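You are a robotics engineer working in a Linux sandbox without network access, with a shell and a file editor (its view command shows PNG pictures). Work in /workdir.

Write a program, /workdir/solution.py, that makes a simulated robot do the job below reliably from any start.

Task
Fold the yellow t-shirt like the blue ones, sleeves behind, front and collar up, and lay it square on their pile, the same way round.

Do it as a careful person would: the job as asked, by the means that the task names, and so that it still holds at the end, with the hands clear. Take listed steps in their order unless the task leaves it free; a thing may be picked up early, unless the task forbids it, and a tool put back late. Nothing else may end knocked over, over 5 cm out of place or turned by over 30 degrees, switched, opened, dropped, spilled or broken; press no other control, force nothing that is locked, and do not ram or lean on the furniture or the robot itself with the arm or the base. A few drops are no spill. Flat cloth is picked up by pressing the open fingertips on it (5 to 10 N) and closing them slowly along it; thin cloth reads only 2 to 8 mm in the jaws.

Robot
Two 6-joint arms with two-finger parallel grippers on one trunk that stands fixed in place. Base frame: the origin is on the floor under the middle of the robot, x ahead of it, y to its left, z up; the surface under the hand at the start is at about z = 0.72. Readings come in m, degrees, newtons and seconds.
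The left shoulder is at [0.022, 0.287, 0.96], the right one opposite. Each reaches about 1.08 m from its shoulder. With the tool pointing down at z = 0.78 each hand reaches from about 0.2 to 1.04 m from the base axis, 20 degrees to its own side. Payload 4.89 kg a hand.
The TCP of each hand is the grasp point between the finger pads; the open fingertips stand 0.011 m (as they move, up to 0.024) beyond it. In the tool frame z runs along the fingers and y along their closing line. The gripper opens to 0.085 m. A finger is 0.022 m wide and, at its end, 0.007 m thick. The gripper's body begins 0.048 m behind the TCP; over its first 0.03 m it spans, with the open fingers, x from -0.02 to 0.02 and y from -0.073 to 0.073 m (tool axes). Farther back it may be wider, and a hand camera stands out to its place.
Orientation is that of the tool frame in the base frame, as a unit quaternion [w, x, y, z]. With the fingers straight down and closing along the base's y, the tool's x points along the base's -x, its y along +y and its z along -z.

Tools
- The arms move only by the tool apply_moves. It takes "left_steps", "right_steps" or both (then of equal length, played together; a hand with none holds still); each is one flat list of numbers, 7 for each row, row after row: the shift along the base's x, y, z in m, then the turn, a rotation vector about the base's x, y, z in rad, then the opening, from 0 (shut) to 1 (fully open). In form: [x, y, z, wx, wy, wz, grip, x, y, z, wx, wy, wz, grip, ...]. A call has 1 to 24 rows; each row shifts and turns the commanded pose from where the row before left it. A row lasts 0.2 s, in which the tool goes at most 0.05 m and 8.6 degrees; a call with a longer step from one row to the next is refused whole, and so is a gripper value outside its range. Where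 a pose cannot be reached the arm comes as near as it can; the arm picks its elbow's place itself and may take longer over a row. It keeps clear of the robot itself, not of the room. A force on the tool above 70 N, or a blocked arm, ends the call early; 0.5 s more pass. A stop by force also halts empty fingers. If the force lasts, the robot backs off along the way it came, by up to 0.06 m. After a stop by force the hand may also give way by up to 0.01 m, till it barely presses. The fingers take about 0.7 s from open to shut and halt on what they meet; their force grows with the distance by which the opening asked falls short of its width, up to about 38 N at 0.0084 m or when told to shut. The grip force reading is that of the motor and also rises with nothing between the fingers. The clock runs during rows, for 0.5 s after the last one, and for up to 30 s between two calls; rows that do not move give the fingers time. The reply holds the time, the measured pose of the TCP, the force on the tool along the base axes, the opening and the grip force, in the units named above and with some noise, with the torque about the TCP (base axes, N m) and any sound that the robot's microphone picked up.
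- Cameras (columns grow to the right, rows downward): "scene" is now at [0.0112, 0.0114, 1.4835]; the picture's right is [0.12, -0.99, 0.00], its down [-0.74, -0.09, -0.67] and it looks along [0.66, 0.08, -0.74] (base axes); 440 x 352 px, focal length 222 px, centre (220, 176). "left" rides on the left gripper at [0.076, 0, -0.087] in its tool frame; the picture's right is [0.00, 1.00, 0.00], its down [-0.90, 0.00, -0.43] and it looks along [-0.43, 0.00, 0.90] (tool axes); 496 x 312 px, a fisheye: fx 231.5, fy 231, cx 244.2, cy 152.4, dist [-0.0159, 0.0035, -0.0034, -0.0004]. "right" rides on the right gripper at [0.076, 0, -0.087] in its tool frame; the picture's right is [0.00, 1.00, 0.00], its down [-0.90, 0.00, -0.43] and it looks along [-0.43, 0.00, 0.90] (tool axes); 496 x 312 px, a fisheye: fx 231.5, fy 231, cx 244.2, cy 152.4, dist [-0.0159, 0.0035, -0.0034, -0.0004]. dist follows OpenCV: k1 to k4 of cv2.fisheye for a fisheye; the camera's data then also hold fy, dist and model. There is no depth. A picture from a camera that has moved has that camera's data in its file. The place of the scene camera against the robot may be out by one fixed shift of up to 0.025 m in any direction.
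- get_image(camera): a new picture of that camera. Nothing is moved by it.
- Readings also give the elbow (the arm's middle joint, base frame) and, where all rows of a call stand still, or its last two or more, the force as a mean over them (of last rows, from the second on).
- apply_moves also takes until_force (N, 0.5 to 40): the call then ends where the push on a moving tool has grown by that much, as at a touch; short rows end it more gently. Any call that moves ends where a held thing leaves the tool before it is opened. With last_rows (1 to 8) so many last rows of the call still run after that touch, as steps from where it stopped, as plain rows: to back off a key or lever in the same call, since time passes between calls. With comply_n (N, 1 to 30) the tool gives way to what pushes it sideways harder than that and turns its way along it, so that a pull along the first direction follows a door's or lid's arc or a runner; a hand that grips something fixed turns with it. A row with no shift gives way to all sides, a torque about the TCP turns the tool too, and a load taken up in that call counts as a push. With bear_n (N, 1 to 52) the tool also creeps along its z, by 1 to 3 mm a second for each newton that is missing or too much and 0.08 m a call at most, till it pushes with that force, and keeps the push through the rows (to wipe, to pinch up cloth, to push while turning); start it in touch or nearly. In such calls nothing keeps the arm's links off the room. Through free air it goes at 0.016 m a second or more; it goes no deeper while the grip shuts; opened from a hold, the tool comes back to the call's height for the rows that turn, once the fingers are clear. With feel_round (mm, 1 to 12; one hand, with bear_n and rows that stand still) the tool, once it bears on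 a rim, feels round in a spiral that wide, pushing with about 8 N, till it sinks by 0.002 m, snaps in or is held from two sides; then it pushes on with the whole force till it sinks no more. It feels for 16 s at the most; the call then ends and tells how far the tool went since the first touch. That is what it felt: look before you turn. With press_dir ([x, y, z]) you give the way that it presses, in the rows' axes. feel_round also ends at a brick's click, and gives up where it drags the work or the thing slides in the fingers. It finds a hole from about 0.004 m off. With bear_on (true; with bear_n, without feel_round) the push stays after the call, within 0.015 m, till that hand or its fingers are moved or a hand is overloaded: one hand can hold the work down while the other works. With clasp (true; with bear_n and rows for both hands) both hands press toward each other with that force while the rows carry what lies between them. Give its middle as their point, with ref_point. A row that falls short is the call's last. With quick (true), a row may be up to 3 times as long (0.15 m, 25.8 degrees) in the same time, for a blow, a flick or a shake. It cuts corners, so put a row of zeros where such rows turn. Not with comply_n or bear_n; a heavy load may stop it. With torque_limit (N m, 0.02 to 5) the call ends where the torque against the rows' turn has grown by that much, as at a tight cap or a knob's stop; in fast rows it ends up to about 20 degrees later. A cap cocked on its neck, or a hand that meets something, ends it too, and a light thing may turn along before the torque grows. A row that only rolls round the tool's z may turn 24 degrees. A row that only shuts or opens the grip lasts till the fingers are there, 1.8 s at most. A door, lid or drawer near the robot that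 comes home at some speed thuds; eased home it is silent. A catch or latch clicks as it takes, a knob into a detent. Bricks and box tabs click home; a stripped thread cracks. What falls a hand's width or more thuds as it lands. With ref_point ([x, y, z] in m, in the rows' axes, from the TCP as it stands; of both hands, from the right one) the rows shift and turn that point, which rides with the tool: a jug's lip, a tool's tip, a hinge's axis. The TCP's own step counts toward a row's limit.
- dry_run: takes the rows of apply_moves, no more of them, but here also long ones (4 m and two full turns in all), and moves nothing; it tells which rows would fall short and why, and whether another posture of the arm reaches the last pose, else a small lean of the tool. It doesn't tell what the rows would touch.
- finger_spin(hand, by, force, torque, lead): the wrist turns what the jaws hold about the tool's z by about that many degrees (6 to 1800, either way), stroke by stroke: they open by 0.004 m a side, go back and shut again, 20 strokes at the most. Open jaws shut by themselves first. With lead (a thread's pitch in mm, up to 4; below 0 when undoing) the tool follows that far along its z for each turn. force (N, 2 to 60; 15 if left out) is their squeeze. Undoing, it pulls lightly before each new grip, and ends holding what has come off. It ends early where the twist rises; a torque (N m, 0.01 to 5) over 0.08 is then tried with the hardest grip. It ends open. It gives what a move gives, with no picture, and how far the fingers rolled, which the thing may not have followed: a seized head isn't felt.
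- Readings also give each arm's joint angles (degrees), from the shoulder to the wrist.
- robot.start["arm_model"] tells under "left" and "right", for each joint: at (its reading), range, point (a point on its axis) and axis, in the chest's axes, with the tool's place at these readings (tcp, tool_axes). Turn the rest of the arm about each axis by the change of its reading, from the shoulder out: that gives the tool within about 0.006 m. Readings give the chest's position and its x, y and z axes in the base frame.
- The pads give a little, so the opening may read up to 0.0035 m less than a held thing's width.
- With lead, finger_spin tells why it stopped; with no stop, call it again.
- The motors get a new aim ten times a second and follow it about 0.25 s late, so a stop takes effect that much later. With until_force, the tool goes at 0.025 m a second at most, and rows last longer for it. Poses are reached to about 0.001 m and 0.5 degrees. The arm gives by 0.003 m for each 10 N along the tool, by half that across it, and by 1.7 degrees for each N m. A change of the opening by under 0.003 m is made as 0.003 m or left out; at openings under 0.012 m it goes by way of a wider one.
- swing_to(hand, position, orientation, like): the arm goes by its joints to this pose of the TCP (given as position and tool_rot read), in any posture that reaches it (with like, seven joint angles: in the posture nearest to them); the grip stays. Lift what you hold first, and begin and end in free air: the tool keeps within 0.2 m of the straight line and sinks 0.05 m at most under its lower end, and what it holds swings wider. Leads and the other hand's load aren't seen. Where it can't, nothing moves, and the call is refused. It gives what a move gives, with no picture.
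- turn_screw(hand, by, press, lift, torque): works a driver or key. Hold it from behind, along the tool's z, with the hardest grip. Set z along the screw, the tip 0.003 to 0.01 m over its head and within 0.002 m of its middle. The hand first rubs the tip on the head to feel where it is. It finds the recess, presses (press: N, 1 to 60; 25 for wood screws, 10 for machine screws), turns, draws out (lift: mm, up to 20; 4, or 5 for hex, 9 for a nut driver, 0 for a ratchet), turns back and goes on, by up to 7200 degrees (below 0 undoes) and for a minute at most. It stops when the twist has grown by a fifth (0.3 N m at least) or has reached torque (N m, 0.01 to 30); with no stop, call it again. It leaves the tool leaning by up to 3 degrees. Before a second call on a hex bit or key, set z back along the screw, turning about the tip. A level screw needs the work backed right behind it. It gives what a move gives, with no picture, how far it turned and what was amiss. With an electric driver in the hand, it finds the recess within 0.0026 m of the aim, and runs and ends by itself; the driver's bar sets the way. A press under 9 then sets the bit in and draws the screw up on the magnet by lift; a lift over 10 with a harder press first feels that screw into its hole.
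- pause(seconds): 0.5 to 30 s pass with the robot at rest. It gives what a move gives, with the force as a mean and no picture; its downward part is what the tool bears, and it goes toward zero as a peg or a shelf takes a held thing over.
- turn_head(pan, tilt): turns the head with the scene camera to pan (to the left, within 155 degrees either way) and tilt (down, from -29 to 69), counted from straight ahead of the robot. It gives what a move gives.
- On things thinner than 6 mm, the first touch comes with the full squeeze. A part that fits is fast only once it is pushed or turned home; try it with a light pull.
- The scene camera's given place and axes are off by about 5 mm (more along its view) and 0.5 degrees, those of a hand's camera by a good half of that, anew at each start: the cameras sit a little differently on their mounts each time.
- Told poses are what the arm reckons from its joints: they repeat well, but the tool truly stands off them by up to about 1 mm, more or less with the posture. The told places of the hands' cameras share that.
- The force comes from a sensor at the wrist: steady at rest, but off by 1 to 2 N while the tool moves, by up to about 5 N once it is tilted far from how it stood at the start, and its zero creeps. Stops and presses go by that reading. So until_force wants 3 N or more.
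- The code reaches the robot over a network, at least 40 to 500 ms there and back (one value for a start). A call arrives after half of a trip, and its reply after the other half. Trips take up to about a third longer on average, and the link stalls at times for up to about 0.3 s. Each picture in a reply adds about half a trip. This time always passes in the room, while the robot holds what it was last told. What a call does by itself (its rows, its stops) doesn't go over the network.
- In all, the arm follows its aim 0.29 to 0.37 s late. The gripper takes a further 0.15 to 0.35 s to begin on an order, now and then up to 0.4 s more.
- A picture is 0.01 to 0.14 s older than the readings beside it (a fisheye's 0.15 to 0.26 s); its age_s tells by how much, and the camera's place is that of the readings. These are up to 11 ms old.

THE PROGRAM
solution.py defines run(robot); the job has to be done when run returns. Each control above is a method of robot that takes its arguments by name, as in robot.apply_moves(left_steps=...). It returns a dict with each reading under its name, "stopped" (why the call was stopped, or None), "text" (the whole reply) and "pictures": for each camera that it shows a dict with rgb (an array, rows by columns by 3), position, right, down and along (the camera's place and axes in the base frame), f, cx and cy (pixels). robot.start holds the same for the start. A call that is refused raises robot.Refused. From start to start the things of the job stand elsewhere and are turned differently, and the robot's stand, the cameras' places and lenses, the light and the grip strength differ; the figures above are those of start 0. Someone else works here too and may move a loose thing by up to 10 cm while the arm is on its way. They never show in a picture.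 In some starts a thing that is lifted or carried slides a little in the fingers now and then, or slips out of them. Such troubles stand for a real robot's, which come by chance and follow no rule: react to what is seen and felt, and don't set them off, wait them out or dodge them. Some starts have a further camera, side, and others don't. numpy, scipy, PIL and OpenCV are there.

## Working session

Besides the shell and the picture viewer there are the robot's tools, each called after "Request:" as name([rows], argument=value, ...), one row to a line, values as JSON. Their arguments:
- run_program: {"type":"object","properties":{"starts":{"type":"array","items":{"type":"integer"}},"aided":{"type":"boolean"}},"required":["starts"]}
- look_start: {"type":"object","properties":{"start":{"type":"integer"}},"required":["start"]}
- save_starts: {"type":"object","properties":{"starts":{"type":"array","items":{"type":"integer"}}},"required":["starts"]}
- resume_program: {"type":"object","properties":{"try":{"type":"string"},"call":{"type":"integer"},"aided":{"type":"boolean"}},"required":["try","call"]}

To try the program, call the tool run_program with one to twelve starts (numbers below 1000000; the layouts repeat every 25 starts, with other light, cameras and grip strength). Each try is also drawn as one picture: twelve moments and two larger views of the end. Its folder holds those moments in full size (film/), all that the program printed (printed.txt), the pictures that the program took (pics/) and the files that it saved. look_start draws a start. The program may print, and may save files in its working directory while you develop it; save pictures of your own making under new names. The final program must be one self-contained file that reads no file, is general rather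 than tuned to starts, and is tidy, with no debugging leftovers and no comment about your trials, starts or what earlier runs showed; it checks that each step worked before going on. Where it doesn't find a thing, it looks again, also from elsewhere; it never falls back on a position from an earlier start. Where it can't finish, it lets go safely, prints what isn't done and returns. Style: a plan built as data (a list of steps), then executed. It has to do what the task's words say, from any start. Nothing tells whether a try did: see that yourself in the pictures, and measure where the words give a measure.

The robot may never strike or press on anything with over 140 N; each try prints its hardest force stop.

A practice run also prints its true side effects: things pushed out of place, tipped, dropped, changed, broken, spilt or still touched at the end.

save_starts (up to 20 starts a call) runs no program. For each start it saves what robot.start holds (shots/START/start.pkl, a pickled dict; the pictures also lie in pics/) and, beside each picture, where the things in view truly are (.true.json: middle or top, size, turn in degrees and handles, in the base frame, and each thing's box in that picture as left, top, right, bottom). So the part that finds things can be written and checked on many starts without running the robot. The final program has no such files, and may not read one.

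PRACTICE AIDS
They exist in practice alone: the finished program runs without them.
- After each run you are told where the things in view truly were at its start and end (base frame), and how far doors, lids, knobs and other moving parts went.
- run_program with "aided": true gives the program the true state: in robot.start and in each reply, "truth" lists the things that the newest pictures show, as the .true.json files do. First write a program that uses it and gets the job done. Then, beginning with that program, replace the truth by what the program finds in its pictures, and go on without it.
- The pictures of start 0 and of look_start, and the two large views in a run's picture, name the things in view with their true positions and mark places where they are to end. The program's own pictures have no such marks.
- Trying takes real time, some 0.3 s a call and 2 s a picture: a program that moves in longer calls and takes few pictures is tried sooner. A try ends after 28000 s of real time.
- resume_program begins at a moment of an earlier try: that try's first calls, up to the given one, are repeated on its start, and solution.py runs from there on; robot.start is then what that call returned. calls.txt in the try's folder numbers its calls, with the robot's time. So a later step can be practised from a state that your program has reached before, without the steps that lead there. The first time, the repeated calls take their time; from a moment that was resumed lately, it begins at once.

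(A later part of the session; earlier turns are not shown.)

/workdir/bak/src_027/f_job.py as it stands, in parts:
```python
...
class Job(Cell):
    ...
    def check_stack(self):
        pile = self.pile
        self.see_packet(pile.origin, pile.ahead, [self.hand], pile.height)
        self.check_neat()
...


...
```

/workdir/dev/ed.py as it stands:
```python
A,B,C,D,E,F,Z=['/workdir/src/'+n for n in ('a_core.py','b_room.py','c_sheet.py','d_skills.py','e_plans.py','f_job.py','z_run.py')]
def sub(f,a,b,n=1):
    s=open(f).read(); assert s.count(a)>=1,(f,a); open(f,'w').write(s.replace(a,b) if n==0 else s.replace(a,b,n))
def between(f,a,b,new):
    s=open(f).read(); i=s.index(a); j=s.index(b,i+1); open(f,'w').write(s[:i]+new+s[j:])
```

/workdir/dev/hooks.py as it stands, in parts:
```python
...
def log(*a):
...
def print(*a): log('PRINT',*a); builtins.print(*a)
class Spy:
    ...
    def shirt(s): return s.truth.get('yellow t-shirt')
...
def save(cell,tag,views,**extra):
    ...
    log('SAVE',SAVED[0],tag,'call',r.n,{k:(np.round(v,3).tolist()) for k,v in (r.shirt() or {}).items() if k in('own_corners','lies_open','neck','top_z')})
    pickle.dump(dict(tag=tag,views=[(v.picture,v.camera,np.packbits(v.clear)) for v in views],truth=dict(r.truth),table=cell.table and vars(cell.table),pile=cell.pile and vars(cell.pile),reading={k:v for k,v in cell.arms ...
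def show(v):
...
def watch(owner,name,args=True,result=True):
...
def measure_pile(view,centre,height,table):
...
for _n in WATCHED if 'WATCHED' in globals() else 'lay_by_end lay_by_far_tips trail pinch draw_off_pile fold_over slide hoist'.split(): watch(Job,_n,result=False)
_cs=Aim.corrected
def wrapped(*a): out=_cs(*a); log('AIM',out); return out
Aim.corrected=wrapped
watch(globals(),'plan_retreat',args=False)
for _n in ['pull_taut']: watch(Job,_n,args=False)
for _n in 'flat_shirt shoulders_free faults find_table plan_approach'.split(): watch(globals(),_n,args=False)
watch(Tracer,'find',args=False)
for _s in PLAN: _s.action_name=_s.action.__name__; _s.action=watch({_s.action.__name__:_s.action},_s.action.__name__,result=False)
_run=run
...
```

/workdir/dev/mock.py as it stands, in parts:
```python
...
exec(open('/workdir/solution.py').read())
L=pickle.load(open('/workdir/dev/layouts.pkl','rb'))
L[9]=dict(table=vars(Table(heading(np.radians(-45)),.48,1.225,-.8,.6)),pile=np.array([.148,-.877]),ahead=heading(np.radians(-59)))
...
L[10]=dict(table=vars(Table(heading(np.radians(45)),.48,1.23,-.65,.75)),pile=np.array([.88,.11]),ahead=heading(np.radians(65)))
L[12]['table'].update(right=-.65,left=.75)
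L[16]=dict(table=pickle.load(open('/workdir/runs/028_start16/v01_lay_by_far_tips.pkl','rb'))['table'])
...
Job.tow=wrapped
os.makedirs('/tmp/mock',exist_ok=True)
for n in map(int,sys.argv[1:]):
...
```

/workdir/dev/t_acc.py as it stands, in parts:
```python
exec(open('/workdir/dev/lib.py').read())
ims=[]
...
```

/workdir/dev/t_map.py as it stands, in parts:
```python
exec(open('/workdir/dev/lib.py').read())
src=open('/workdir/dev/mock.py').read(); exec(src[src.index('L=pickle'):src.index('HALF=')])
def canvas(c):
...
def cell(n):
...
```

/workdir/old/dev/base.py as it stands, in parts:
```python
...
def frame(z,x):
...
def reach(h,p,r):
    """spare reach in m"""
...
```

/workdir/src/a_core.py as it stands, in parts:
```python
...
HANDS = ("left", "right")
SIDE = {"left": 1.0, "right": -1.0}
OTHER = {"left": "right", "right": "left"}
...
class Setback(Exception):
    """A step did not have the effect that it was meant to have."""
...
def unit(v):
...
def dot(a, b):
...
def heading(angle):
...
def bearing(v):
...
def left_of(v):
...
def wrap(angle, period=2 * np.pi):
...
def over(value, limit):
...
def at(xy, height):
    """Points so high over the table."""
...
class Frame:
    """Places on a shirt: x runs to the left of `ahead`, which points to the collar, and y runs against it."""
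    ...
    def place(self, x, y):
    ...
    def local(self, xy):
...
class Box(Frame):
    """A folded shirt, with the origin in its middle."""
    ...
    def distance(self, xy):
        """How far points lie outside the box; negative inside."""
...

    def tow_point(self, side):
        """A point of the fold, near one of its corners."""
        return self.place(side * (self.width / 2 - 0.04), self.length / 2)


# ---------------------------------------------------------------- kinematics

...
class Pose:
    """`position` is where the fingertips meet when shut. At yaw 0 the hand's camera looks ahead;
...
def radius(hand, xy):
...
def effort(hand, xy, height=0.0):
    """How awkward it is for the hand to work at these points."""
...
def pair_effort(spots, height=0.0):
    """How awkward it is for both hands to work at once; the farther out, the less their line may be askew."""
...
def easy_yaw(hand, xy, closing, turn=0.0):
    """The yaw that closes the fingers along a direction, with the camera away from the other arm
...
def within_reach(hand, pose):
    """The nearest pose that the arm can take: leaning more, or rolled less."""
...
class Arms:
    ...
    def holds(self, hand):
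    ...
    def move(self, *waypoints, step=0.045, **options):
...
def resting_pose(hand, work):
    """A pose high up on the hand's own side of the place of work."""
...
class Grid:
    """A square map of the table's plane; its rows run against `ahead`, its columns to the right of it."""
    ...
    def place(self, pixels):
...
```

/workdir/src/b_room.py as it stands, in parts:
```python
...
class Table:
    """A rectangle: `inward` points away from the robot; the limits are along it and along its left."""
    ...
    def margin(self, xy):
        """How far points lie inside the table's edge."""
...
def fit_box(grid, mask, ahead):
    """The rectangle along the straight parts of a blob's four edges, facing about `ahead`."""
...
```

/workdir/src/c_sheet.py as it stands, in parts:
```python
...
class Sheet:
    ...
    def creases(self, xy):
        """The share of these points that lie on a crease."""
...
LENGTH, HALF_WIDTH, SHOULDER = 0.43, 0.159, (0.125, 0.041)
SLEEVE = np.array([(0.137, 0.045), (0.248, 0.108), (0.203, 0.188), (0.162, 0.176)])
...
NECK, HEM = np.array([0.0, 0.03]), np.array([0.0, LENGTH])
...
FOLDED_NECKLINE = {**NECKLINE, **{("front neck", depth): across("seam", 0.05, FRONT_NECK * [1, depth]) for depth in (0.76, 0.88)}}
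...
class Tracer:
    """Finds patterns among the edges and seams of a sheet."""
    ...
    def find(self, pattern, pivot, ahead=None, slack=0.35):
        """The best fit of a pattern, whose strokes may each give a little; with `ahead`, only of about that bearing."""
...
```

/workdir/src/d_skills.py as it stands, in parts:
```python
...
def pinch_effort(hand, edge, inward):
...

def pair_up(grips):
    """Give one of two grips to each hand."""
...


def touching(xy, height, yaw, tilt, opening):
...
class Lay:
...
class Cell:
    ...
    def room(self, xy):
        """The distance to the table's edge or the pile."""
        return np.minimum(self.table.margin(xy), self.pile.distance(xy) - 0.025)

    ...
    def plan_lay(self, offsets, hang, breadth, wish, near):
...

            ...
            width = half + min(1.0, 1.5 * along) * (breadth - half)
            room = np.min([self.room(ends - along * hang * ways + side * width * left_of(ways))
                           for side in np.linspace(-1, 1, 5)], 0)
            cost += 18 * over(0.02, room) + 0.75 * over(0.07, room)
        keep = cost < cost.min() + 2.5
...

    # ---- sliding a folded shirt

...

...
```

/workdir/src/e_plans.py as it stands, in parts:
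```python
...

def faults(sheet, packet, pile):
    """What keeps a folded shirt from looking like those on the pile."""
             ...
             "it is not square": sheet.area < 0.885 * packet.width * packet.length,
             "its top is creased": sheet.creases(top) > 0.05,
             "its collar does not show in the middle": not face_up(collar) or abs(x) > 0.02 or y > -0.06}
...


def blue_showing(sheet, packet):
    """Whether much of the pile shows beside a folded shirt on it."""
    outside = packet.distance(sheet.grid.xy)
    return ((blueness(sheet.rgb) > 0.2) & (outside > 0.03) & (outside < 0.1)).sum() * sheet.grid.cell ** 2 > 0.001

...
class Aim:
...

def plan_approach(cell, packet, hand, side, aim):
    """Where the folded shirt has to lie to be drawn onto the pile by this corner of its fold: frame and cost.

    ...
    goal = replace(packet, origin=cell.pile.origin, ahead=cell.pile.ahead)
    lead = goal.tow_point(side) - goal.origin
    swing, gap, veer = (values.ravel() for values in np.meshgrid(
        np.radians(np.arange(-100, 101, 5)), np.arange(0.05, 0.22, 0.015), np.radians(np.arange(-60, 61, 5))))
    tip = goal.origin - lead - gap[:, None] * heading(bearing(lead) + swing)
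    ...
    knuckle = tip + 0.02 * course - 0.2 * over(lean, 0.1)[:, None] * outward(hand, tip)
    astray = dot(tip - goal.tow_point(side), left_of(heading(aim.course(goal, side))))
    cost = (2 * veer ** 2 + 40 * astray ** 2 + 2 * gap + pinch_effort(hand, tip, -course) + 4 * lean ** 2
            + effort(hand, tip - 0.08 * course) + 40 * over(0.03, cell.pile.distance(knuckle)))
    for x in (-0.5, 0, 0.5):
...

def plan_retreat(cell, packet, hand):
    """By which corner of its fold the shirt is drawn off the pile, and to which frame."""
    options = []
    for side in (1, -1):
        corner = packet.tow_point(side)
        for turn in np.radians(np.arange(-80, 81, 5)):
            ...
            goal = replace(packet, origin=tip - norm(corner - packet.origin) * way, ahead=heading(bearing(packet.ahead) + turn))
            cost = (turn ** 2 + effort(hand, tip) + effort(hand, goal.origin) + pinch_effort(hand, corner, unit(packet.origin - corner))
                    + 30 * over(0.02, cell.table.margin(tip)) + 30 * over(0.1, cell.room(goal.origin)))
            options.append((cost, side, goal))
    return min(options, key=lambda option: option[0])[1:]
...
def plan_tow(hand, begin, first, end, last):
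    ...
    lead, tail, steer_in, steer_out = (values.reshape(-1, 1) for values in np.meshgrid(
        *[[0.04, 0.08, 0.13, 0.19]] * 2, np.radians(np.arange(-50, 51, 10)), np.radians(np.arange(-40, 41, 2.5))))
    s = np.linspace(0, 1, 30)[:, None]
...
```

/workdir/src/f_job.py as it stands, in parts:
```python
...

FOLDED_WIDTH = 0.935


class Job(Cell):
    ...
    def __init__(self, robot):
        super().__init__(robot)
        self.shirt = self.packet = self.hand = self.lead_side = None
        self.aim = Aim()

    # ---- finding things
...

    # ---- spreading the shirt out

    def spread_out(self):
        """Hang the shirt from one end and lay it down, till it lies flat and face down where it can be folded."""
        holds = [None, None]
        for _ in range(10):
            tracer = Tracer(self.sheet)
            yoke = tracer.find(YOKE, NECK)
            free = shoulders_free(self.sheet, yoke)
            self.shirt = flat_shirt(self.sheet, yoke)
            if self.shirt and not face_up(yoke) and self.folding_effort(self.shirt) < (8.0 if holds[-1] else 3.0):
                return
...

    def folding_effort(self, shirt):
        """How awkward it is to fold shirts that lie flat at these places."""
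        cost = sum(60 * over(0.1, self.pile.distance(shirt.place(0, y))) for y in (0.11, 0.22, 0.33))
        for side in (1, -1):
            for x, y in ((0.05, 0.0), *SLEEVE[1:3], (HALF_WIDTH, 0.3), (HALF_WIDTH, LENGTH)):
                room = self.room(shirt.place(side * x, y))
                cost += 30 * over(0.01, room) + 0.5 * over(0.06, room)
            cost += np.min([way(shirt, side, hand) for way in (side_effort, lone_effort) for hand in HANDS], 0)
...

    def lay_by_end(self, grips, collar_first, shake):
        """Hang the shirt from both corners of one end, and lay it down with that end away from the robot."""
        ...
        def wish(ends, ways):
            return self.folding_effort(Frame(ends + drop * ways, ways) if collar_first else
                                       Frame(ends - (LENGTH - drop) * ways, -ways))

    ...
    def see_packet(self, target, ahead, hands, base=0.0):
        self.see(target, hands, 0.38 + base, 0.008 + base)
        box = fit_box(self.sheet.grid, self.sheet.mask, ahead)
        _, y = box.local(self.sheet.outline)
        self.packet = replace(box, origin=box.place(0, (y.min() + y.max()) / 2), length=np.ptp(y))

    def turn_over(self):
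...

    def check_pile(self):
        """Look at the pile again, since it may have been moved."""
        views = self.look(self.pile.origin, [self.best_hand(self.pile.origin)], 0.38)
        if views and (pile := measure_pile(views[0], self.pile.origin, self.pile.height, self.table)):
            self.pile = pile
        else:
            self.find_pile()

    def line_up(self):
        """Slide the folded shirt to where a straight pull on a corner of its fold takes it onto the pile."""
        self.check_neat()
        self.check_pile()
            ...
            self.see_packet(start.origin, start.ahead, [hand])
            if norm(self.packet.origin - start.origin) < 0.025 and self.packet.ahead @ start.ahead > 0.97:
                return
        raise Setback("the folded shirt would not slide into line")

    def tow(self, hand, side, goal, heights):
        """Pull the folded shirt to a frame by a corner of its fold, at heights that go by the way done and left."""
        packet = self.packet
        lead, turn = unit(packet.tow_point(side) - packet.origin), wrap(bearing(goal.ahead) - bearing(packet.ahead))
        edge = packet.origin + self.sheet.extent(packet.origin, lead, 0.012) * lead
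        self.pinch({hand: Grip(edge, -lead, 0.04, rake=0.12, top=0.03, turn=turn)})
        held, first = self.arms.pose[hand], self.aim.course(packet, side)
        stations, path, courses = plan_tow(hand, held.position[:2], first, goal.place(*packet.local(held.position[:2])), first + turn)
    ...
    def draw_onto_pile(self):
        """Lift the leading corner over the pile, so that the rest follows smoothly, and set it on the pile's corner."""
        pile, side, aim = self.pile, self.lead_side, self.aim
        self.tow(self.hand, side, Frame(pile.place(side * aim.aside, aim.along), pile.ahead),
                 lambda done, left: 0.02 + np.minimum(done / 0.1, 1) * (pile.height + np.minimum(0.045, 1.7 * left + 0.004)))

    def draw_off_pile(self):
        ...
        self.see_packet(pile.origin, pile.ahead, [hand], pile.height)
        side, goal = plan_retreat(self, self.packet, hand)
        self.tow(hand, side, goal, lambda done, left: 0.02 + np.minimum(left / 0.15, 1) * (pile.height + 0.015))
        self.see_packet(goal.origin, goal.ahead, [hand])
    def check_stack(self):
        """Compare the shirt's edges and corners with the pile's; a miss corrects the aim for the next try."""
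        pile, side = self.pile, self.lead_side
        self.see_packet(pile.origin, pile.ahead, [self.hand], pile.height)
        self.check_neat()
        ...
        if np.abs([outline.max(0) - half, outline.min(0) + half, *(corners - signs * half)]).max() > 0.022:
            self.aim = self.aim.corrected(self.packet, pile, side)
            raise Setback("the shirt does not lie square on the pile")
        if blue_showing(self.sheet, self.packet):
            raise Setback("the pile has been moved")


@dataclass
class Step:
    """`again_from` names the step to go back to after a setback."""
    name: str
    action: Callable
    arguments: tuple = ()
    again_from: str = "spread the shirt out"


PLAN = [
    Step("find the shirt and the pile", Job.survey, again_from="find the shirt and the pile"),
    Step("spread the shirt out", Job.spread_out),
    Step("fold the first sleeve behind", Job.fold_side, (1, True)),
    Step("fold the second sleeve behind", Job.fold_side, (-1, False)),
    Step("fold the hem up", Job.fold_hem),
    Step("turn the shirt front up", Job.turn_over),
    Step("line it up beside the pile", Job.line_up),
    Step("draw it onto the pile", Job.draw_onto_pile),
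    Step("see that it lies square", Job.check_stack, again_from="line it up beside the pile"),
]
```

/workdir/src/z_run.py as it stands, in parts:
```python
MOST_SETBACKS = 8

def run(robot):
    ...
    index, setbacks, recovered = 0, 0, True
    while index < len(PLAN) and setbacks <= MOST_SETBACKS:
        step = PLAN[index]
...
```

View /workdir/pics/a.png

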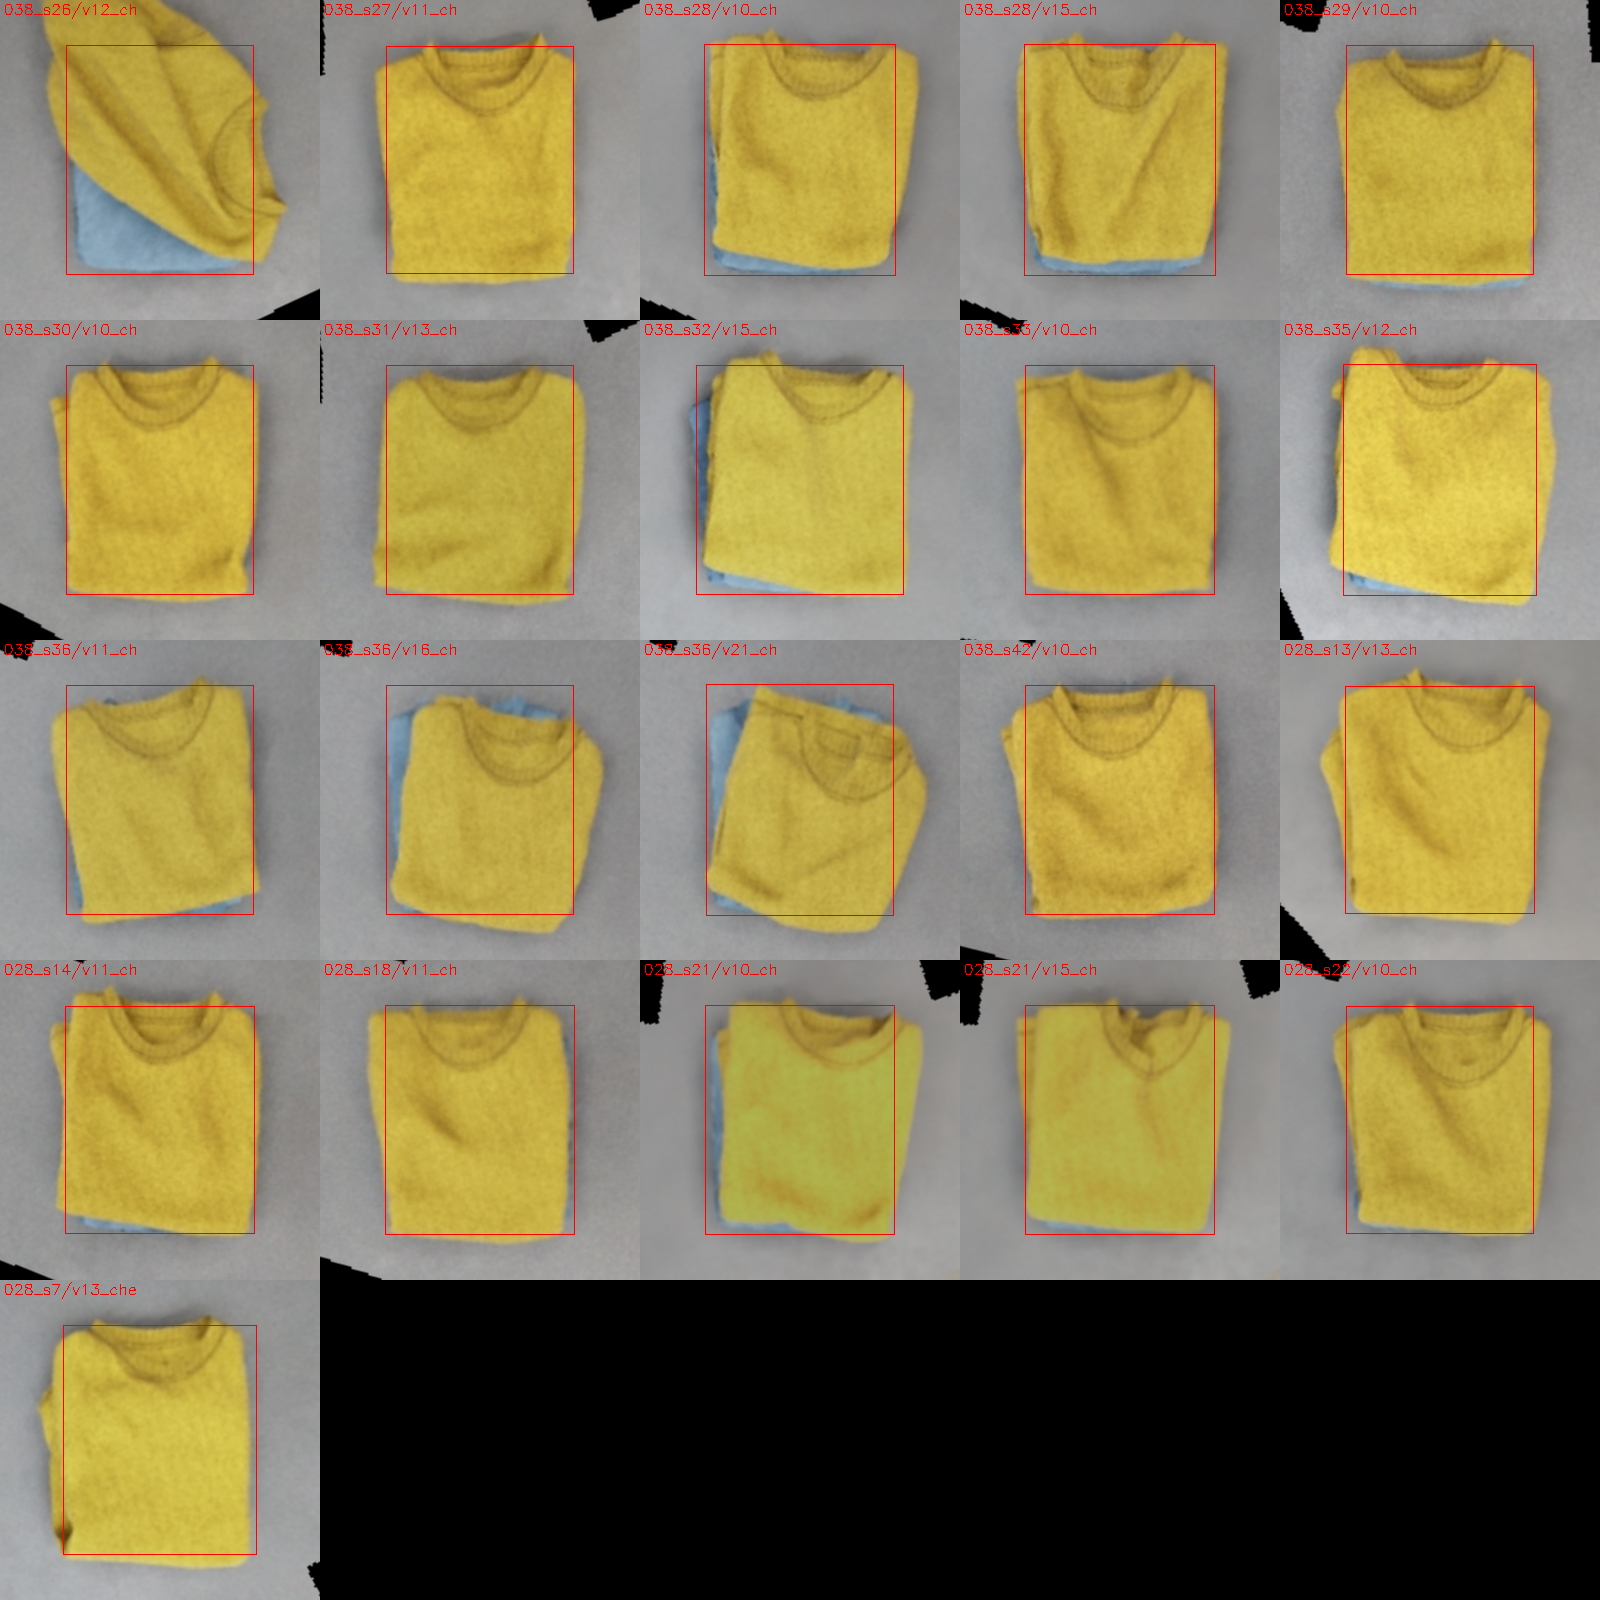

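```bash
cd /workdir && python3 - <<'EOF'
exec(open('dev/ed.py').read())
# --- tow point moves into Aim
sub(A,'''

    def tow_point(self, side):
        """A point of the fold, near one of its corners."""
        return self.place(side * (self.width / 2 - 0.04), self.length / 2)
''','\n')
between(E,'@dataclass\nclass Aim','def plan_approach','''@dataclass
class Aim:
    """A shirt is towed by its fold, `inset` from a corner. It falls short `aside` and `along`,
    and trails turned by `slew` from the line through its middle."""
    side: int
    inset: float
    slew: float
    along: float
    aside: float = 0.005

    def hitch(self, packet):
        return packet.place(self.side * (packet.width / 2 - self.inset), packet.length / 2)

    def course(self, packet):
        return bearing(self.hitch(packet) - packet.origin) + self.side * self.slew

    def correct(self, packet, pile):
        x, y = pile.local(packet.place(self.side * 0.065, 0.08))
        self.aside += 0.6 * np.clip(0.065 - self.side * x, -0.02, 0.02)
        self.along += 0.6 * np.clip(0.08 - y, -0.02, 0.02)
        self.slew += 0.5 * np.clip(self.side * wrap(bearing(pile.ahead) - bearing(packet.ahead)), -0.15, 0.15)


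''')
sub(E,'def plan_approach(cell, packet, hand, side, aim):','def plan_approach(cell, packet, hand, aim):')
sub(E,'drawn onto the pile by this corner of its fold: frame and cost.','drawn onto the pile with this aim: frame and cost.')
sub(E,'lead = goal.tow_point(side) - goal.origin','lead = aim.hitch(goal) - goal.origin')
sub(E,'np.arange(0.05, 0.22, 0.015)','np.arange(0.06, 0.22, 0.015)')
sub(E,'astray = dot(tip - goal.tow_point(side), left_of(heading(aim.course(goal, side))))','astray = dot(tip - aim.hitch(goal), left_of(heading(aim.course(goal))))')
sub(E,'''            + effort(hand, tip - 0.08 * course) + 40 * over(0.03, cell.pile.distance(knuckle)))''','''            + effort(hand, tip - 0.08 * course) + 40 * over(0.03, cell.pile.distance(knuckle)) - 8 * aim.inset)''')
sub(E,'''def plan_retreat(cell, packet, hand):
    """By which corner of its fold the shirt is drawn off the pile, and to which frame."""
    options = []
    for side in (1, -1):
        corner = packet.tow_point(side)''','''def plan_retreat(cell, packet, hand, aims):
    """With which of these aims the shirt is drawn off the pile, and to which frame."""
    options = []
    for aim in aims:
        corner = aim.hitch(packet)''')
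sub(E,'''            cost = (turn ** 2 + effort(hand, tip) + effort(hand, goal.origin) + pinch_effort(hand, corner, unit(packet.origin - corner))
                    + 30 * over(0.02, cell.table.margin(tip)) + 30 * over(0.1, cell.room(goal.origin)))
            options.append((cost, side, goal))''','''            cost = (turn ** 2 + effort(hand, tip) + effort(hand, goal.origin) + pinch_effort(hand, corner, unit(packet.origin - corner))
                    + 30 * over(0.02, cell.table.margin(tip)) + 30 * over(0.1, cell.room(goal.origin)) - 8 * aim.inset)
            options.append((cost, aim, goal))''')
sub(E,'*[[0.04, 0.08, 0.13, 0.19]] * 2','*[[0.04, 0.08, 0.13, 0.19, 0.25]] * 2')
sub(E,'sheet.creases(top) > 0.05','sheet.creases(top) > 0.033')
sub(E,'(outside > 0.03) & (outside < 0.1)).sum() * sheet.grid.cell ** 2 > 0.001','(outside > 0.022) & (outside < 0.1)).sum() * sheet.grid.cell ** 2 > 0.00015')
sub(E,'Whether much of the pile shows beside','Whether the pile stands out from under')
sub(E,'Whether the pile stands out from under a folded shirt on it.','Whether the pile stands out from under the folded shirt.')
# --- folding effort split
between(F,'    def folding_effort','    def lay_by_end','')
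sub(E,'''def faults(''','''def folding_effort(shirt):
    """How awkward it is to fold shirts that lie flat at these places."""
    cost = sum(np.min([way(shirt, side, hand) for way in (side_effort, lone_effort) for hand in HANDS], 0) for side in (1, -1))
    options = []
    for side in (1, -1):
        hem, collar, fold = ({hand: shirt.place(side * SIDE[hand] * 0.068, y) for hand in HANDS} for y in (LENGTH, 0.02, 0.21))
        options.append(pair_effort(hem) + 0.5 * pair_effort(collar) + pair_effort(fold, 0.1) + 0.5 * sum(
            pinch_effort(hand, spots[hand], shirt.ahead) for hand in HANDS for spots in (hem, fold)))
    return cost + np.minimum(*options)


def crowding(shirt, table, pile):
    """How badly the table's edge and the pile get in the way of shirts that lie flat at these places."""
    cost = sum(60 * over(0.1, pile.distance(shirt.place(0, y))) for y in (0.11, 0.22, 0.33))
    for side in (1, -1):
        for x, y in ((0.05, 0.0), *SLEEVE[1:3], (HALF_WIDTH, 0.3), (HALF_WIDTH, LENGTH)):
            room = room_at(shirt.place(side * x, y), table, pile)
            cost += 30 * over(0.01, room) + 0.5 * over(0.06, room)
    return cost


def plan_room(table, pile):
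    """How far to its left the pile has to go to leave a place for folding; mostly not at all."""
    middles, aheads = Grid(np.array([0.6, 0.0]), 0.5, 0.04).xy.reshape(-1, 1, 2), heading(np.radians(np.arange(0, 360, 10)))
    shirts = Frame(middles + LENGTH / 2 * aheads, aheads)
    efforts = folding_effort(shirts)

    def cost(shift):
        moved = replace(pile, origin=pile.place(shift, 0))
        behind = moved.place(np.sign(shift) * (pile.width / 2 + 0.04), 0)
        return ((efforts + crowding(shirts, table, moved)).min() + 30 * over(0.16, table.margin(moved.origin))
                + (shift != 0) * (3 + 3 * min(effort(hand, behind) for hand in HANDS)))

    return min(np.arange(-12, 13) * 0.03, key=cost) if cost(0) > 6.5 else 0.0


def faults(''')
sub(D,'''        """The distance to the table's edge or the pile."""
        return np.minimum(self.table.margin(xy), self.pile.distance(xy) - 0.025)''','''        return room_at(xy, self.table, self.pile)''')
sub(D,'''def pair_up(''','''def room_at(xy, table, pile):
    """The distance to the table's edge or the pile."""
    return np.minimum(table.margin(xy), pile.distance(xy) - 0.025)


def pair_up(''')
sub(D,'''            room = np.min([self.room(ends - along * hang * ways + side * width * left_of(ways))
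                           for side in np.linspace(-1, 1, 5)], 0)
            cost += 18 * over(0.02, room) + 0.75 * over(0.07, room)''','''            cloth = np.array([ends - along * hang * ways + side * width * left_of(ways) for side in np.linspace(-1, 1, 5)])
            room = self.room(cloth).min(0)
            cost += 18 * over(0.02, room) + 0.75 * over(0.07, room) + 40 * over(0.0, self.pile.distance(cloth).min(0))''')
sub(D,'# ---- sliding a folded shirt','# ---- sliding folded shirts')
open(D,'a').write('''
    def push_pile(self, shift):
        """Push the pile so far to its left, by its lowest shirt, which carries the others along."""
        pile, way = self.pile, np.sign(shift) * left_of(self.pile.ahead)
        begin = pile.origin - (pile.width / 2 + 0.009) * way
        hand = self.best_hand(begin, begin + abs(shift) * way)
        yaw = easy_yaw(hand, begin, pile.ahead)

        def pushing(along, height):
            xy = begin + along * way
            return touching(xy, height, yaw, within_reach(hand, Pose(at(xy, 0.0), yaw, 0.25 * way, 0.0)).tilt, 0.055)

        self.travel({hand: pushing(-0.03, 0.11), OTHER[hand]: resting_pose(OTHER[hand], begin)},
                    after=[{}, {hand: vars(pushing(-0.03, 0.006)), "step": 0.03}])
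        self.arms.move(*({hand: vars(pushing(along, 0.006))} for along in np.linspace(0, abs(shift), 8)), step=0.02)
        self.pending = [{hand: vars(pushing(abs(shift) - 0.025, height))} for height in (0.008, 0.13)]
        self.pile = replace(pile, origin=pile.place(shift, 0))
''')
# --- job
sub(F,'''        self.shirt = self.packet = self.hand = self.lead_side = None
        self.aim = Aim()
''','''        self.shirt = self.packet = self.hand = self.aim = self.pile_home = None
        self.aims = [Aim(side, *style) for side in (1, -1) for style in ((0.04, 0.06, 0.012), (0.0, 0.14, 0.006))]

    def has_time(self):
        return self.arms.reading["t"] < PATIENCE
''')
sub(F,'FOLDED_WIDTH = 0.935','FOLDED_WIDTH = 0.935\nPATIENCE = 1000')
sub(F,'''    # ---- spreading the shirt out

''','''    # ---- spreading the shirt out

    def make_room(self):
        """Push the pile aside for the time being, if it takes up the only place that both hands reach."""
        if self.pile_home is None and (shift := plan_room(self.table, self.pile)):
            self.pile_home = self.pile.origin
            self.push_pile(shift)
            self.check_pile()
            self.see(self.sheet.centre)

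''')
sub(F,'''        for _ in range(10):
            tracer''','''        while self.has_time():
            tracer''')
sub(F,'''            if self.shirt and not face_up(yoke) and self.folding_effort(self.shirt) < (8.0 if holds[-1] else 3.0):''','''            if self.shirt and not face_up(yoke) and self.awkwardness(self.shirt) < (8.0 if holds[-1] else 3.0):''')
sub(F,'''    def lay_by_end(''','''    def awkwardness(self, shirt):
        return folding_effort(shirt) + crowding(shirt, self.table, self.pile)

    def lay_by_end(''')
sub(F,'''            return self.folding_effort(Frame(ends + drop * ways, ways) if collar_first else
                                       Frame(ends - (LENGTH - drop) * ways, -ways))''','''            return self.awkwardness(Frame(ends + drop * ways, ways) if collar_first else Frame(ends - (LENGTH - drop) * ways, -ways))''')
sub(F,'''        box = fit_box(self.sheet.grid, self.sheet.mask, ahead)
''','''        box = fit_box(self.sheet.grid, self.sheet.mask, ahead)
        if box.width > box.length + 0.02:
            box = fit_box(self.sheet.grid, self.sheet.mask, Tracer(self.sheet).find(FOLDED_NECKLINE, NECK).ahead)
''')
between(F,'    def check_pile','    def line_up','''    def check_pile(self):
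        """Look at the pile again, since it may have been moved."""
        old = self.pile
        views = self.look(old.origin, [self.best_hand(old.origin)], 0.38)
        if views and (pile := measure_pile(views[0], old.origin, old.height, self.table)):
            self.pile = pile
        else:
            self.find_pile()
        self.pile = replace(old, origin=self.pile.origin, ahead=self.pile.ahead * np.sign(self.pile.ahead @ old.ahead))

''')
sub(F,'''        for side in (1, -1):
            start, cost = plan_approach(self, self.packet, hand, side, self.aim)
            options.append((cost + plan_slide(self, hand, self.packet, start)[2], side, start))
        _, self.lead_side, start = min''','''        for aim in self.aims:
            start, cost = plan_approach(self, self.packet, hand, aim)
            options.append((cost + plan_slide(self, hand, self.packet, start)[2], aim, start))
        _, self.aim, start = min''')
sub(F,'''self.packet.ahead @ start.ahead > 0.97:
                return
''','''self.packet.ahead @ start.ahead > 0.985:
                return self.check_neat()
''')
sub(F,'def tow(self, hand, side, goal, heights):','def tow(self, hand, aim, goal, heights):')
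sub(F,'unit(packet.tow_point(side) - packet.origin)','unit(aim.hitch(packet) - packet.origin)')
sub(F,'self.aim.course(packet, side)','aim.course(packet)')
sub(F,'''        pile, side, aim = self.pile, self.lead_side, self.aim
        self.tow(self.hand, side, Frame(pile.place(side * aim.aside, aim.along), pile.ahead),''','''        pile, aim = self.pile, self.aim
        self.tow(self.hand, aim, Frame(pile.place(aim.side * aim.aside, aim.along), pile.ahead),''')
sub(F,'np.minimum(0.045, 1.7','np.minimum(0.055, 1.7')
sub(F,'''        side, goal = plan_retreat(self, self.packet, hand)
        self.tow(hand, side, goal,''','''        aim, goal = plan_retreat(self, self.packet, hand, self.aims)
        self.tow(hand, aim, goal,''')
sub(F,'pile, side = self.pile, self.lead_side\n','pile = self.pile\n')
sub(F,'self.aim = self.aim.corrected(self.packet, pile, side)','self.aim.correct(self.packet, pile)')
sub(F,'''            raise Setback("the pile has been moved")
''','''            raise Setback("the pile has been moved")

    def put_pile_back(self):
        for _ in range(3):
            if self.pile_home is None or abs(shift := self.pile.local(self.pile_home)[0]) < 0.02:
                return
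            self.push_pile(shift)
            self.see_packet(self.pile.origin, self.pile.ahead, [self.hand], self.pile.height)
            self.pile = replace(self.pile, origin=self.packet.origin, ahead=self.packet.ahead)
            self.check_neat()
        raise Setback("the pile would not go back to its place")
''')
sub(F,'''    again_from: str = "spread the shirt out"''','''    again_from: str = "make room if need be"''')
sub(F,'''    Step("spread the shirt out", Job.spread_out),''','''    Step("make room if need be", Job.make_room),
    Step("spread the shirt out", Job.spread_out),''')
sub(F,'''again_from="line it up beside the pile"),
''','''again_from="line it up beside the pile"),
    Step("leave the pile in its place", Job.put_pile_back),
''')
sub(Z,'MOST_SETBACKS = 8','MOST_SETBACKS = 14')
sub(Z,'setbacks <= MOST_SETBACKS:','setbacks <= MOST_SETBACKS and (recovered or job.has_time()):')
H='/workdir/dev/hooks.py'
sub(H,',lead_side=cell.lead_side and int(cell.lead_side)',',aim=cell.aim and vars(cell.aim)')
between(H,'_cs=Aim.corrected','watch(globals(),\'plan_retreat\'','''_cs=Aim.correct
def wrapped(*a): _cs(*a); log('AIM',a[0])
Aim.correct=wrapped
_tw=Job.tow
def wrapped(self,hand,aim,*a): log('TOW',aim); _tw(self,hand,aim,*a)
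Job.tow=wrapped
watch(globals(),'plan_room',args=False); watch(Job,'push_pile',result=False)
''')
M='/workdir/dev/mock.py'
sub(M,"L[12]['table'].update(right=-.65,left=.75)","L[12]['table'].update(right=-.8,left=.6)")
sub(M,"os.makedirs('/tmp/mock',exist_ok=True)","""_pp=Job.push_pile
def wrapped(self,shift):
    m=SPY[0]._r; d=shift*left_of(self.pile.ahead); _pp(self,shift); m.pile=Frame(m.pile.origin+d,m.pile.ahead)
    if m.z>.76: m.frame=Frame(m.frame.origin+d,m.frame.ahead)
Job.push_pile=wrapped
os.makedirs('/tmp/mock',exist_ok=True)""")
EOF
cat > dev/t_appr.py <<'EOF'
exec(open('/workdir/dev/lib.py').read())
import time
src=open('/workdir/dev/mock.py').read(); exec(src[src.index('L=pickle'):src.index('HALF=')])
for n in sorted(L):
    d=L[n]; c=Cell.__new__(Cell); c.table=Table(**d['table']); c.pile=Box(d['pile'],d['ahead'],.189,.229,.042); t=time.time(); sh=plan_room(c.table,c.pile); t=time.time()-t
    c.pile=replace(c.pile,origin=c.pile.place(sh,0)); hand=c.best_hand(c.pile.origin); out=[]
    for aim in [Aim(side, *style) for side in (1, -1) for style in ((0.04, 0.06, 0.012), (0.0, 0.14, 0.006))]:
        side=aim.side; st,cost=plan_approach(c,Box(d['pile'],d['ahead'],.183,.229),hand,aim); tp=aim.hitch(st); held=tp+.04*unit(st.origin-tp)
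        turn=wrap(bearing(c.pile.ahead)-bearing(st.ahead)); first=aim.course(st); s,path,co=plan_tow(hand,held,first,c.pile.place(*st.local(held)),first+turn)
        dd=np.diff(np.array(c.pile.local(path)).T*[side,1],axis=0)
        out.append((cost,'s%2d i%.2f c%.2f tip%s veer%4.0f r%.2f mid%.2f res%4.1f'%(side,aim.inset,cost,np.array(c.pile.local(tp))*[side,1],side*np.degrees(wrap(bearing(st.ahead)-bearing(d['ahead']))),radius(hand,tp),radius(hand,st.origin),-side*np.degrees(wrap(co[-1]-first-turn)))+str(np.round(np.degrees(np.arctan2(dd[:,0],dd[:,1])))[::3].astype(int))))
    out.sort(); print(n,hand[0],'sh %.2f %.1fs'%(sh,t),out[0][1],'|',out[1][1][:15])
EOF
python3 dev/t_appr.py
```

```text
0 r sh 0.00 0.2s s 1 i0.04 c-0.15 tip[-0.081 -0.167] veer   0 r0.85 mid0.95 res 0.1[33 32 27 20 10] | s-1 i0.04 c0.05
1 r sh 0.00 0.3s s-1 i0.04 c-0.20 tip[-0.056 -0.174] veer  -0 r0.76 mid0.89 res 0.0[20 20 20 21 23] | s 1 i0.04 c-0.2
2 r sh 0.00 0.3s s 1 i0.04 c-0.20 tip[-0.056 -0.174] veer   0 r0.71 mid0.82 res 0.0[20 20 20 21 23] | s-1 i0.04 c-0.2
3 r sh 0.00 0.3s s-1 i0.04 c0.40 tip[-0.138 -0.139] veer  -5 r0.90 mid0.99 res 0.7[60 64 53 28  2] | s-1 i0.00 c0.51
4 r sh 0.00 0.3s s 1 i0.04 c-0.20 tip[-0.056 -0.174] veer   0 r0.81 mid0.94 res 0.0[20 20 20 21 23] | s-1 i0.04 c-0.2
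5 r sh 0.00 0.3s s-1 i0.04 c-0.19 tip[-0.076 -0.169] veer  -0 r0.84 mid0.93 res 0.0[31 30 26 19 14] | s 1 i0.04 c0.06
6 r sh 0.00 0.2s s 1 i0.04 c-0.11 tip[-0.085 -0.164] veer   0 r0.85 mid0.96 res 0.2[33 35 30 20  8] | s-1 i0.04 c-0.0
7 l sh 0.00 0.3s s-1 i0.04 c-0.20 tip[-0.056 -0.174] veer  -0 r0.88 mid0.89 res 0.0[20 20 20 21 23] | s-1 i0.00 c0.12
8 r sh 0.00 0.3s s-1 i0.04 c0.02 tip[-0.085 -0.164] veer  -0 r0.88 mid0.99 res 0.2[33 35 30 20  8] | s 1 i0.04 c0.17
9 r sh 0.00 0.3s s-1 i0.04 c-0.20 tip[-0.056 -0.174] veer  -0 r0.62 mid0.73 res 0.0[20 20 20 21 23] | s 1 i0.04 c-0.1
10 l sh 0.00 1.5s s-1 i0.04 c-0.10 tip[-0.085 -0.164] veer  -5 r0.90 mid0.93 res 0.2[39 37 30 19  4] | s-1 i0.00 c0.13
11 r sh 0.00 0.2s s-1 i0.00 c0.76 tip[-0.138 -0.077] veer  -5 r0.90 mid1.01 res 0.7[75 90 71 30  9] | s-1 i0.04 c0.88
12 l sh 0.36 1.4s s 1 i0.04 c-0.20 tip[-0.056 -0.174] veer   0 r0.74 mid0.86 res 0.0[20 20 20 21 23] | s-1 i0.04 c-0.0
13 r sh 0.00 0.3s s-1 i0.04 c-0.20 tip[-0.056 -0.174] veer  -0 r0.78 mid0.85 res 0.0[20 20 20 21 23] | s 1 i0.04 c-0.1
14 r sh 0.00 0.3s s-1 i0.04 c-0.20 tip[-0.056 -0.174] veer  -0 r0.82 mid0.92 res 0.0[20 20 20 21 23] | s 1 i0.04 c-0.1
15 r sh 0.00 0.3s s 1 i0.04 c-0.20 tip[-0.056 -0.174] veer   0 r0.81 mid0.94 res 0.0[20 20 20 21 23] | s-1 i0.04 c-0.2
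16 r sh 0.00 0.3s s-1 i0.04 c-0.20 tip[-0.056 -0.174] veer  -0 r0.60 mid0.72 res 0.0[20 20 20 21 23] | s 1 i0.04 c-0.0
17 r sh 0.00 0.3s s-1 i0.04 c0.13 tip[-0.085 -0.164] veer  -5 r0.91 mid1.00 res 0.2[39 37 30 19  4] | s-1 i0.00 c0.39
18 r sh 0.00 0.2s s-1 i0.04 c-0.20 tip[-0.056 -0.174] veer  -0 r0.81 mid0.91 res 0.0[20 20 20 21 23] | s 1 i0.04 c-0.1
19 r sh 0.00 0.3s s 1 i0.04 c-0.20 tip[-0.056 -0.174] veer   0 r0.83 mid0.94 res 0.0[20 20 20 21 23] | s-1 i0.04 c-0.1
20 r sh 0.00 0.2s s-1 i0.04 c0.33 tip[-0.016 -0.163] veer  -5 r0.92 mid1.03 res-0.3[ 5  5 14 25] | s 1 i0.04 c0.35
21 r sh 0.00 0.2s s-1 i0.00 c0.70 tip[-0.138 -0.077] veer  -0 r0.88 mid1.01 res 1.4[75 79 65 32  4] | s-1 i0.04 c0.83
22 r sh 0.00 0.3s s-1 i0.04 c0.36 tip[-0.085 -0.164] veer  -5 r0.93 mid1.03 res 0.2[39 37 30 19  4] | s-1 i0.00 c0.52
23 r sh 0.00 0.3s s-1 i0.04 c-0.20 tip[-0.056 -0.174] veer  -0 r0.82 mid0.90 res 0.0[20 20 20 21 23] | s 1 i0.04 c-0.0
24 r sh 0.00 0.3s s-1 i0.04 c-0.20 tip[-0.056 -0.174] veer  -0 r0.82 mid0.93 res 0.0[20 20 20 21 23] | s 1 i0.04 c-0.1
```

```bash
cd /workdir && grep -h "find_table" runs/038_start3[245]/log.txt runs/040_start12/log.txt runs/028_start{7,9,10,16}/log.txt | cut -c1-120; cat > /tmp/t.py <<'EOF'
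exec(open('/workdir/dev/lib.py').read())
src=open('/workdir/dev/mock.py').read(); exec(src[src.index('L=pickle'):src.index('HALF=')])
middles, aheads = Grid(np.array([0.6, 0.0]), 0.5, 0.025).xy.reshape(-1, 1, 2), heading(np.radians(np.arange(0, 360, 10)))
shirts = Frame(middles + LENGTH / 2 * aheads, aheads); efforts = folding_effort(shirts)
for n in (7,9,10,12,16,0,11):
    d=L[n]; table=Table(**d['table']); pile=Box(d['pile'],d['ahead'],.189,.229,.042); out=[]
    if n in (10,12): table=replace(table,right=-.82)
    for shift in np.arange(-6,7)*.06:
        moved = replace(pile, origin=pile.place(shift, 0)); behind = moved.place(np.sign(shift) * (pile.width / 2 + 0.04), 0)
        out.append('%.1f/%.2f/%.2f'%((efforts + crowding(shirts, table, moved)).min(),table.margin(moved.origin),min(effort(hand, behind) for hand in HANDS)))
    print(n,*out)
EOF
python3 /tmp/t.py
```

```text
< find_table Table(inward=[0.71  0.704] near=0.429 far=1.189 right=-0.855 left=0.550)
< find_table Table(inward=[ 0.699 -0.715] near=0.476 far=1.216 right=-0.785 left=0.605)
< find_table Table(inward=[0.71  0.704] near=0.482 far=1.227 right=-0.854 left=0.561)
< find_table Table(inward=[0.703 0.711] near=0.480 far=1.235 right=-0.756 left=0.639)
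< find_table Table(inward=[0.709 0.705] near=0.427 far=1.192 right=-0.850 left=0.565)
< find_table Table(inward=[ 0.706 -0.709] near=0.482 far=1.227 right=-0.806 left=0.599)
< find_table Table(inward=[0.709 0.705] near=0.477 far=1.247 right=-0.853 left=0.562)
< find_table Table(inward=[ 0.708 -0.706] near=0.476 far=1.231 right=-0.802 left=0.598)
7 2.1/-0.05/31.00 2.1/0.01/31.00 2.1/0.07/31.00 2.1/0.13/31.00 2.3/0.19/31.00 2.6/0.24/31.00 3.9/0.30/0.00 6.7/0.29/0.00 8.6/0.27/0.00 10.2/0.26/0.00 8.3/0.24/0.00 6.4/0.22/0.00 5.1/0.21/0.00
9 3.5/-0.06/0.00 3.5/-0.01/0.00 3.5/0.05/0.00 3.5/0.11/0.00 3.5/0.17/0.00 3.5/0.23/0.00 3.5/0.24/0.00 3.5/0.26/0.00 3.5/0.27/0.00 3.5/0.29/0.00 3.5/0.30/0.00 3.5/0.32/0.00 3.5/0.33/0.00
10 3.5/-0.08/31.00 3.5/-0.02/31.00 3.5/0.04/31.00 3.5/0.10/17.71 3.5/0.16/2.54 3.7/0.21/0.51 4.5/0.22/0.00 6.5/0.22/0.00 10.0/0.22/0.00 12.5/0.23/0.00 10.2/0.23/0.00 7.9/0.24/0.00 6.6/0.24/0.00
12 3.5/0.15/0.30 3.5/0.18/0.25 4.2/0.20/0.22 5.4/0.21/0.13 7.9/0.23/0.00 10.9/0.25/0.00 11.1/0.26/0.00 7.8/0.28/0.00 6.3/0.30/0.00 5.3/0.31/0.00 4.1/0.33/0.00 3.7/0.35/0.00 3.5/0.36/0.00
16 3.3/-0.00/0.00 3.3/0.05/0.00 3.3/0.10/0.00 3.3/0.13/0.00 3.3/0.16/0.00 3.3/0.19/0.00 3.3/0.22/0.00 3.3/0.25/0.00 3.3/0.28/0.00 3.3/0.31/0.00 3.3/0.34/0.00 3.3/0.37/0.00 3.3/0.36/0.00
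0 0.1/0.06/0.00 0.1/0.12/0.00 0.1/0.17/0.00 0.1/0.23/0.00 0.1/0.25/0.00 0.1/0.27/0.00 0.1/0.29/0.00 0.2/0.31/0.00 0.3/0.34/0.00 0.8/0.36/0.01 2.4/0.38/0.17 2.9/0.37/0.18 2.4/0.35/0.18
11 0.9/0.09/4.12 0.9/0.15/0.47 0.9/0.20/0.31 0.9/0.26/0.17 1.3/0.31/0.06 2.5/0.32/0.00 4.1/0.29/0.00 5.1/0.27/0.00 6.6/0.24/0.00 8.5/0.22/0.00 10.4/0.19/0.00 9.0/0.17/0.00 7.2/0.15/0.00
```

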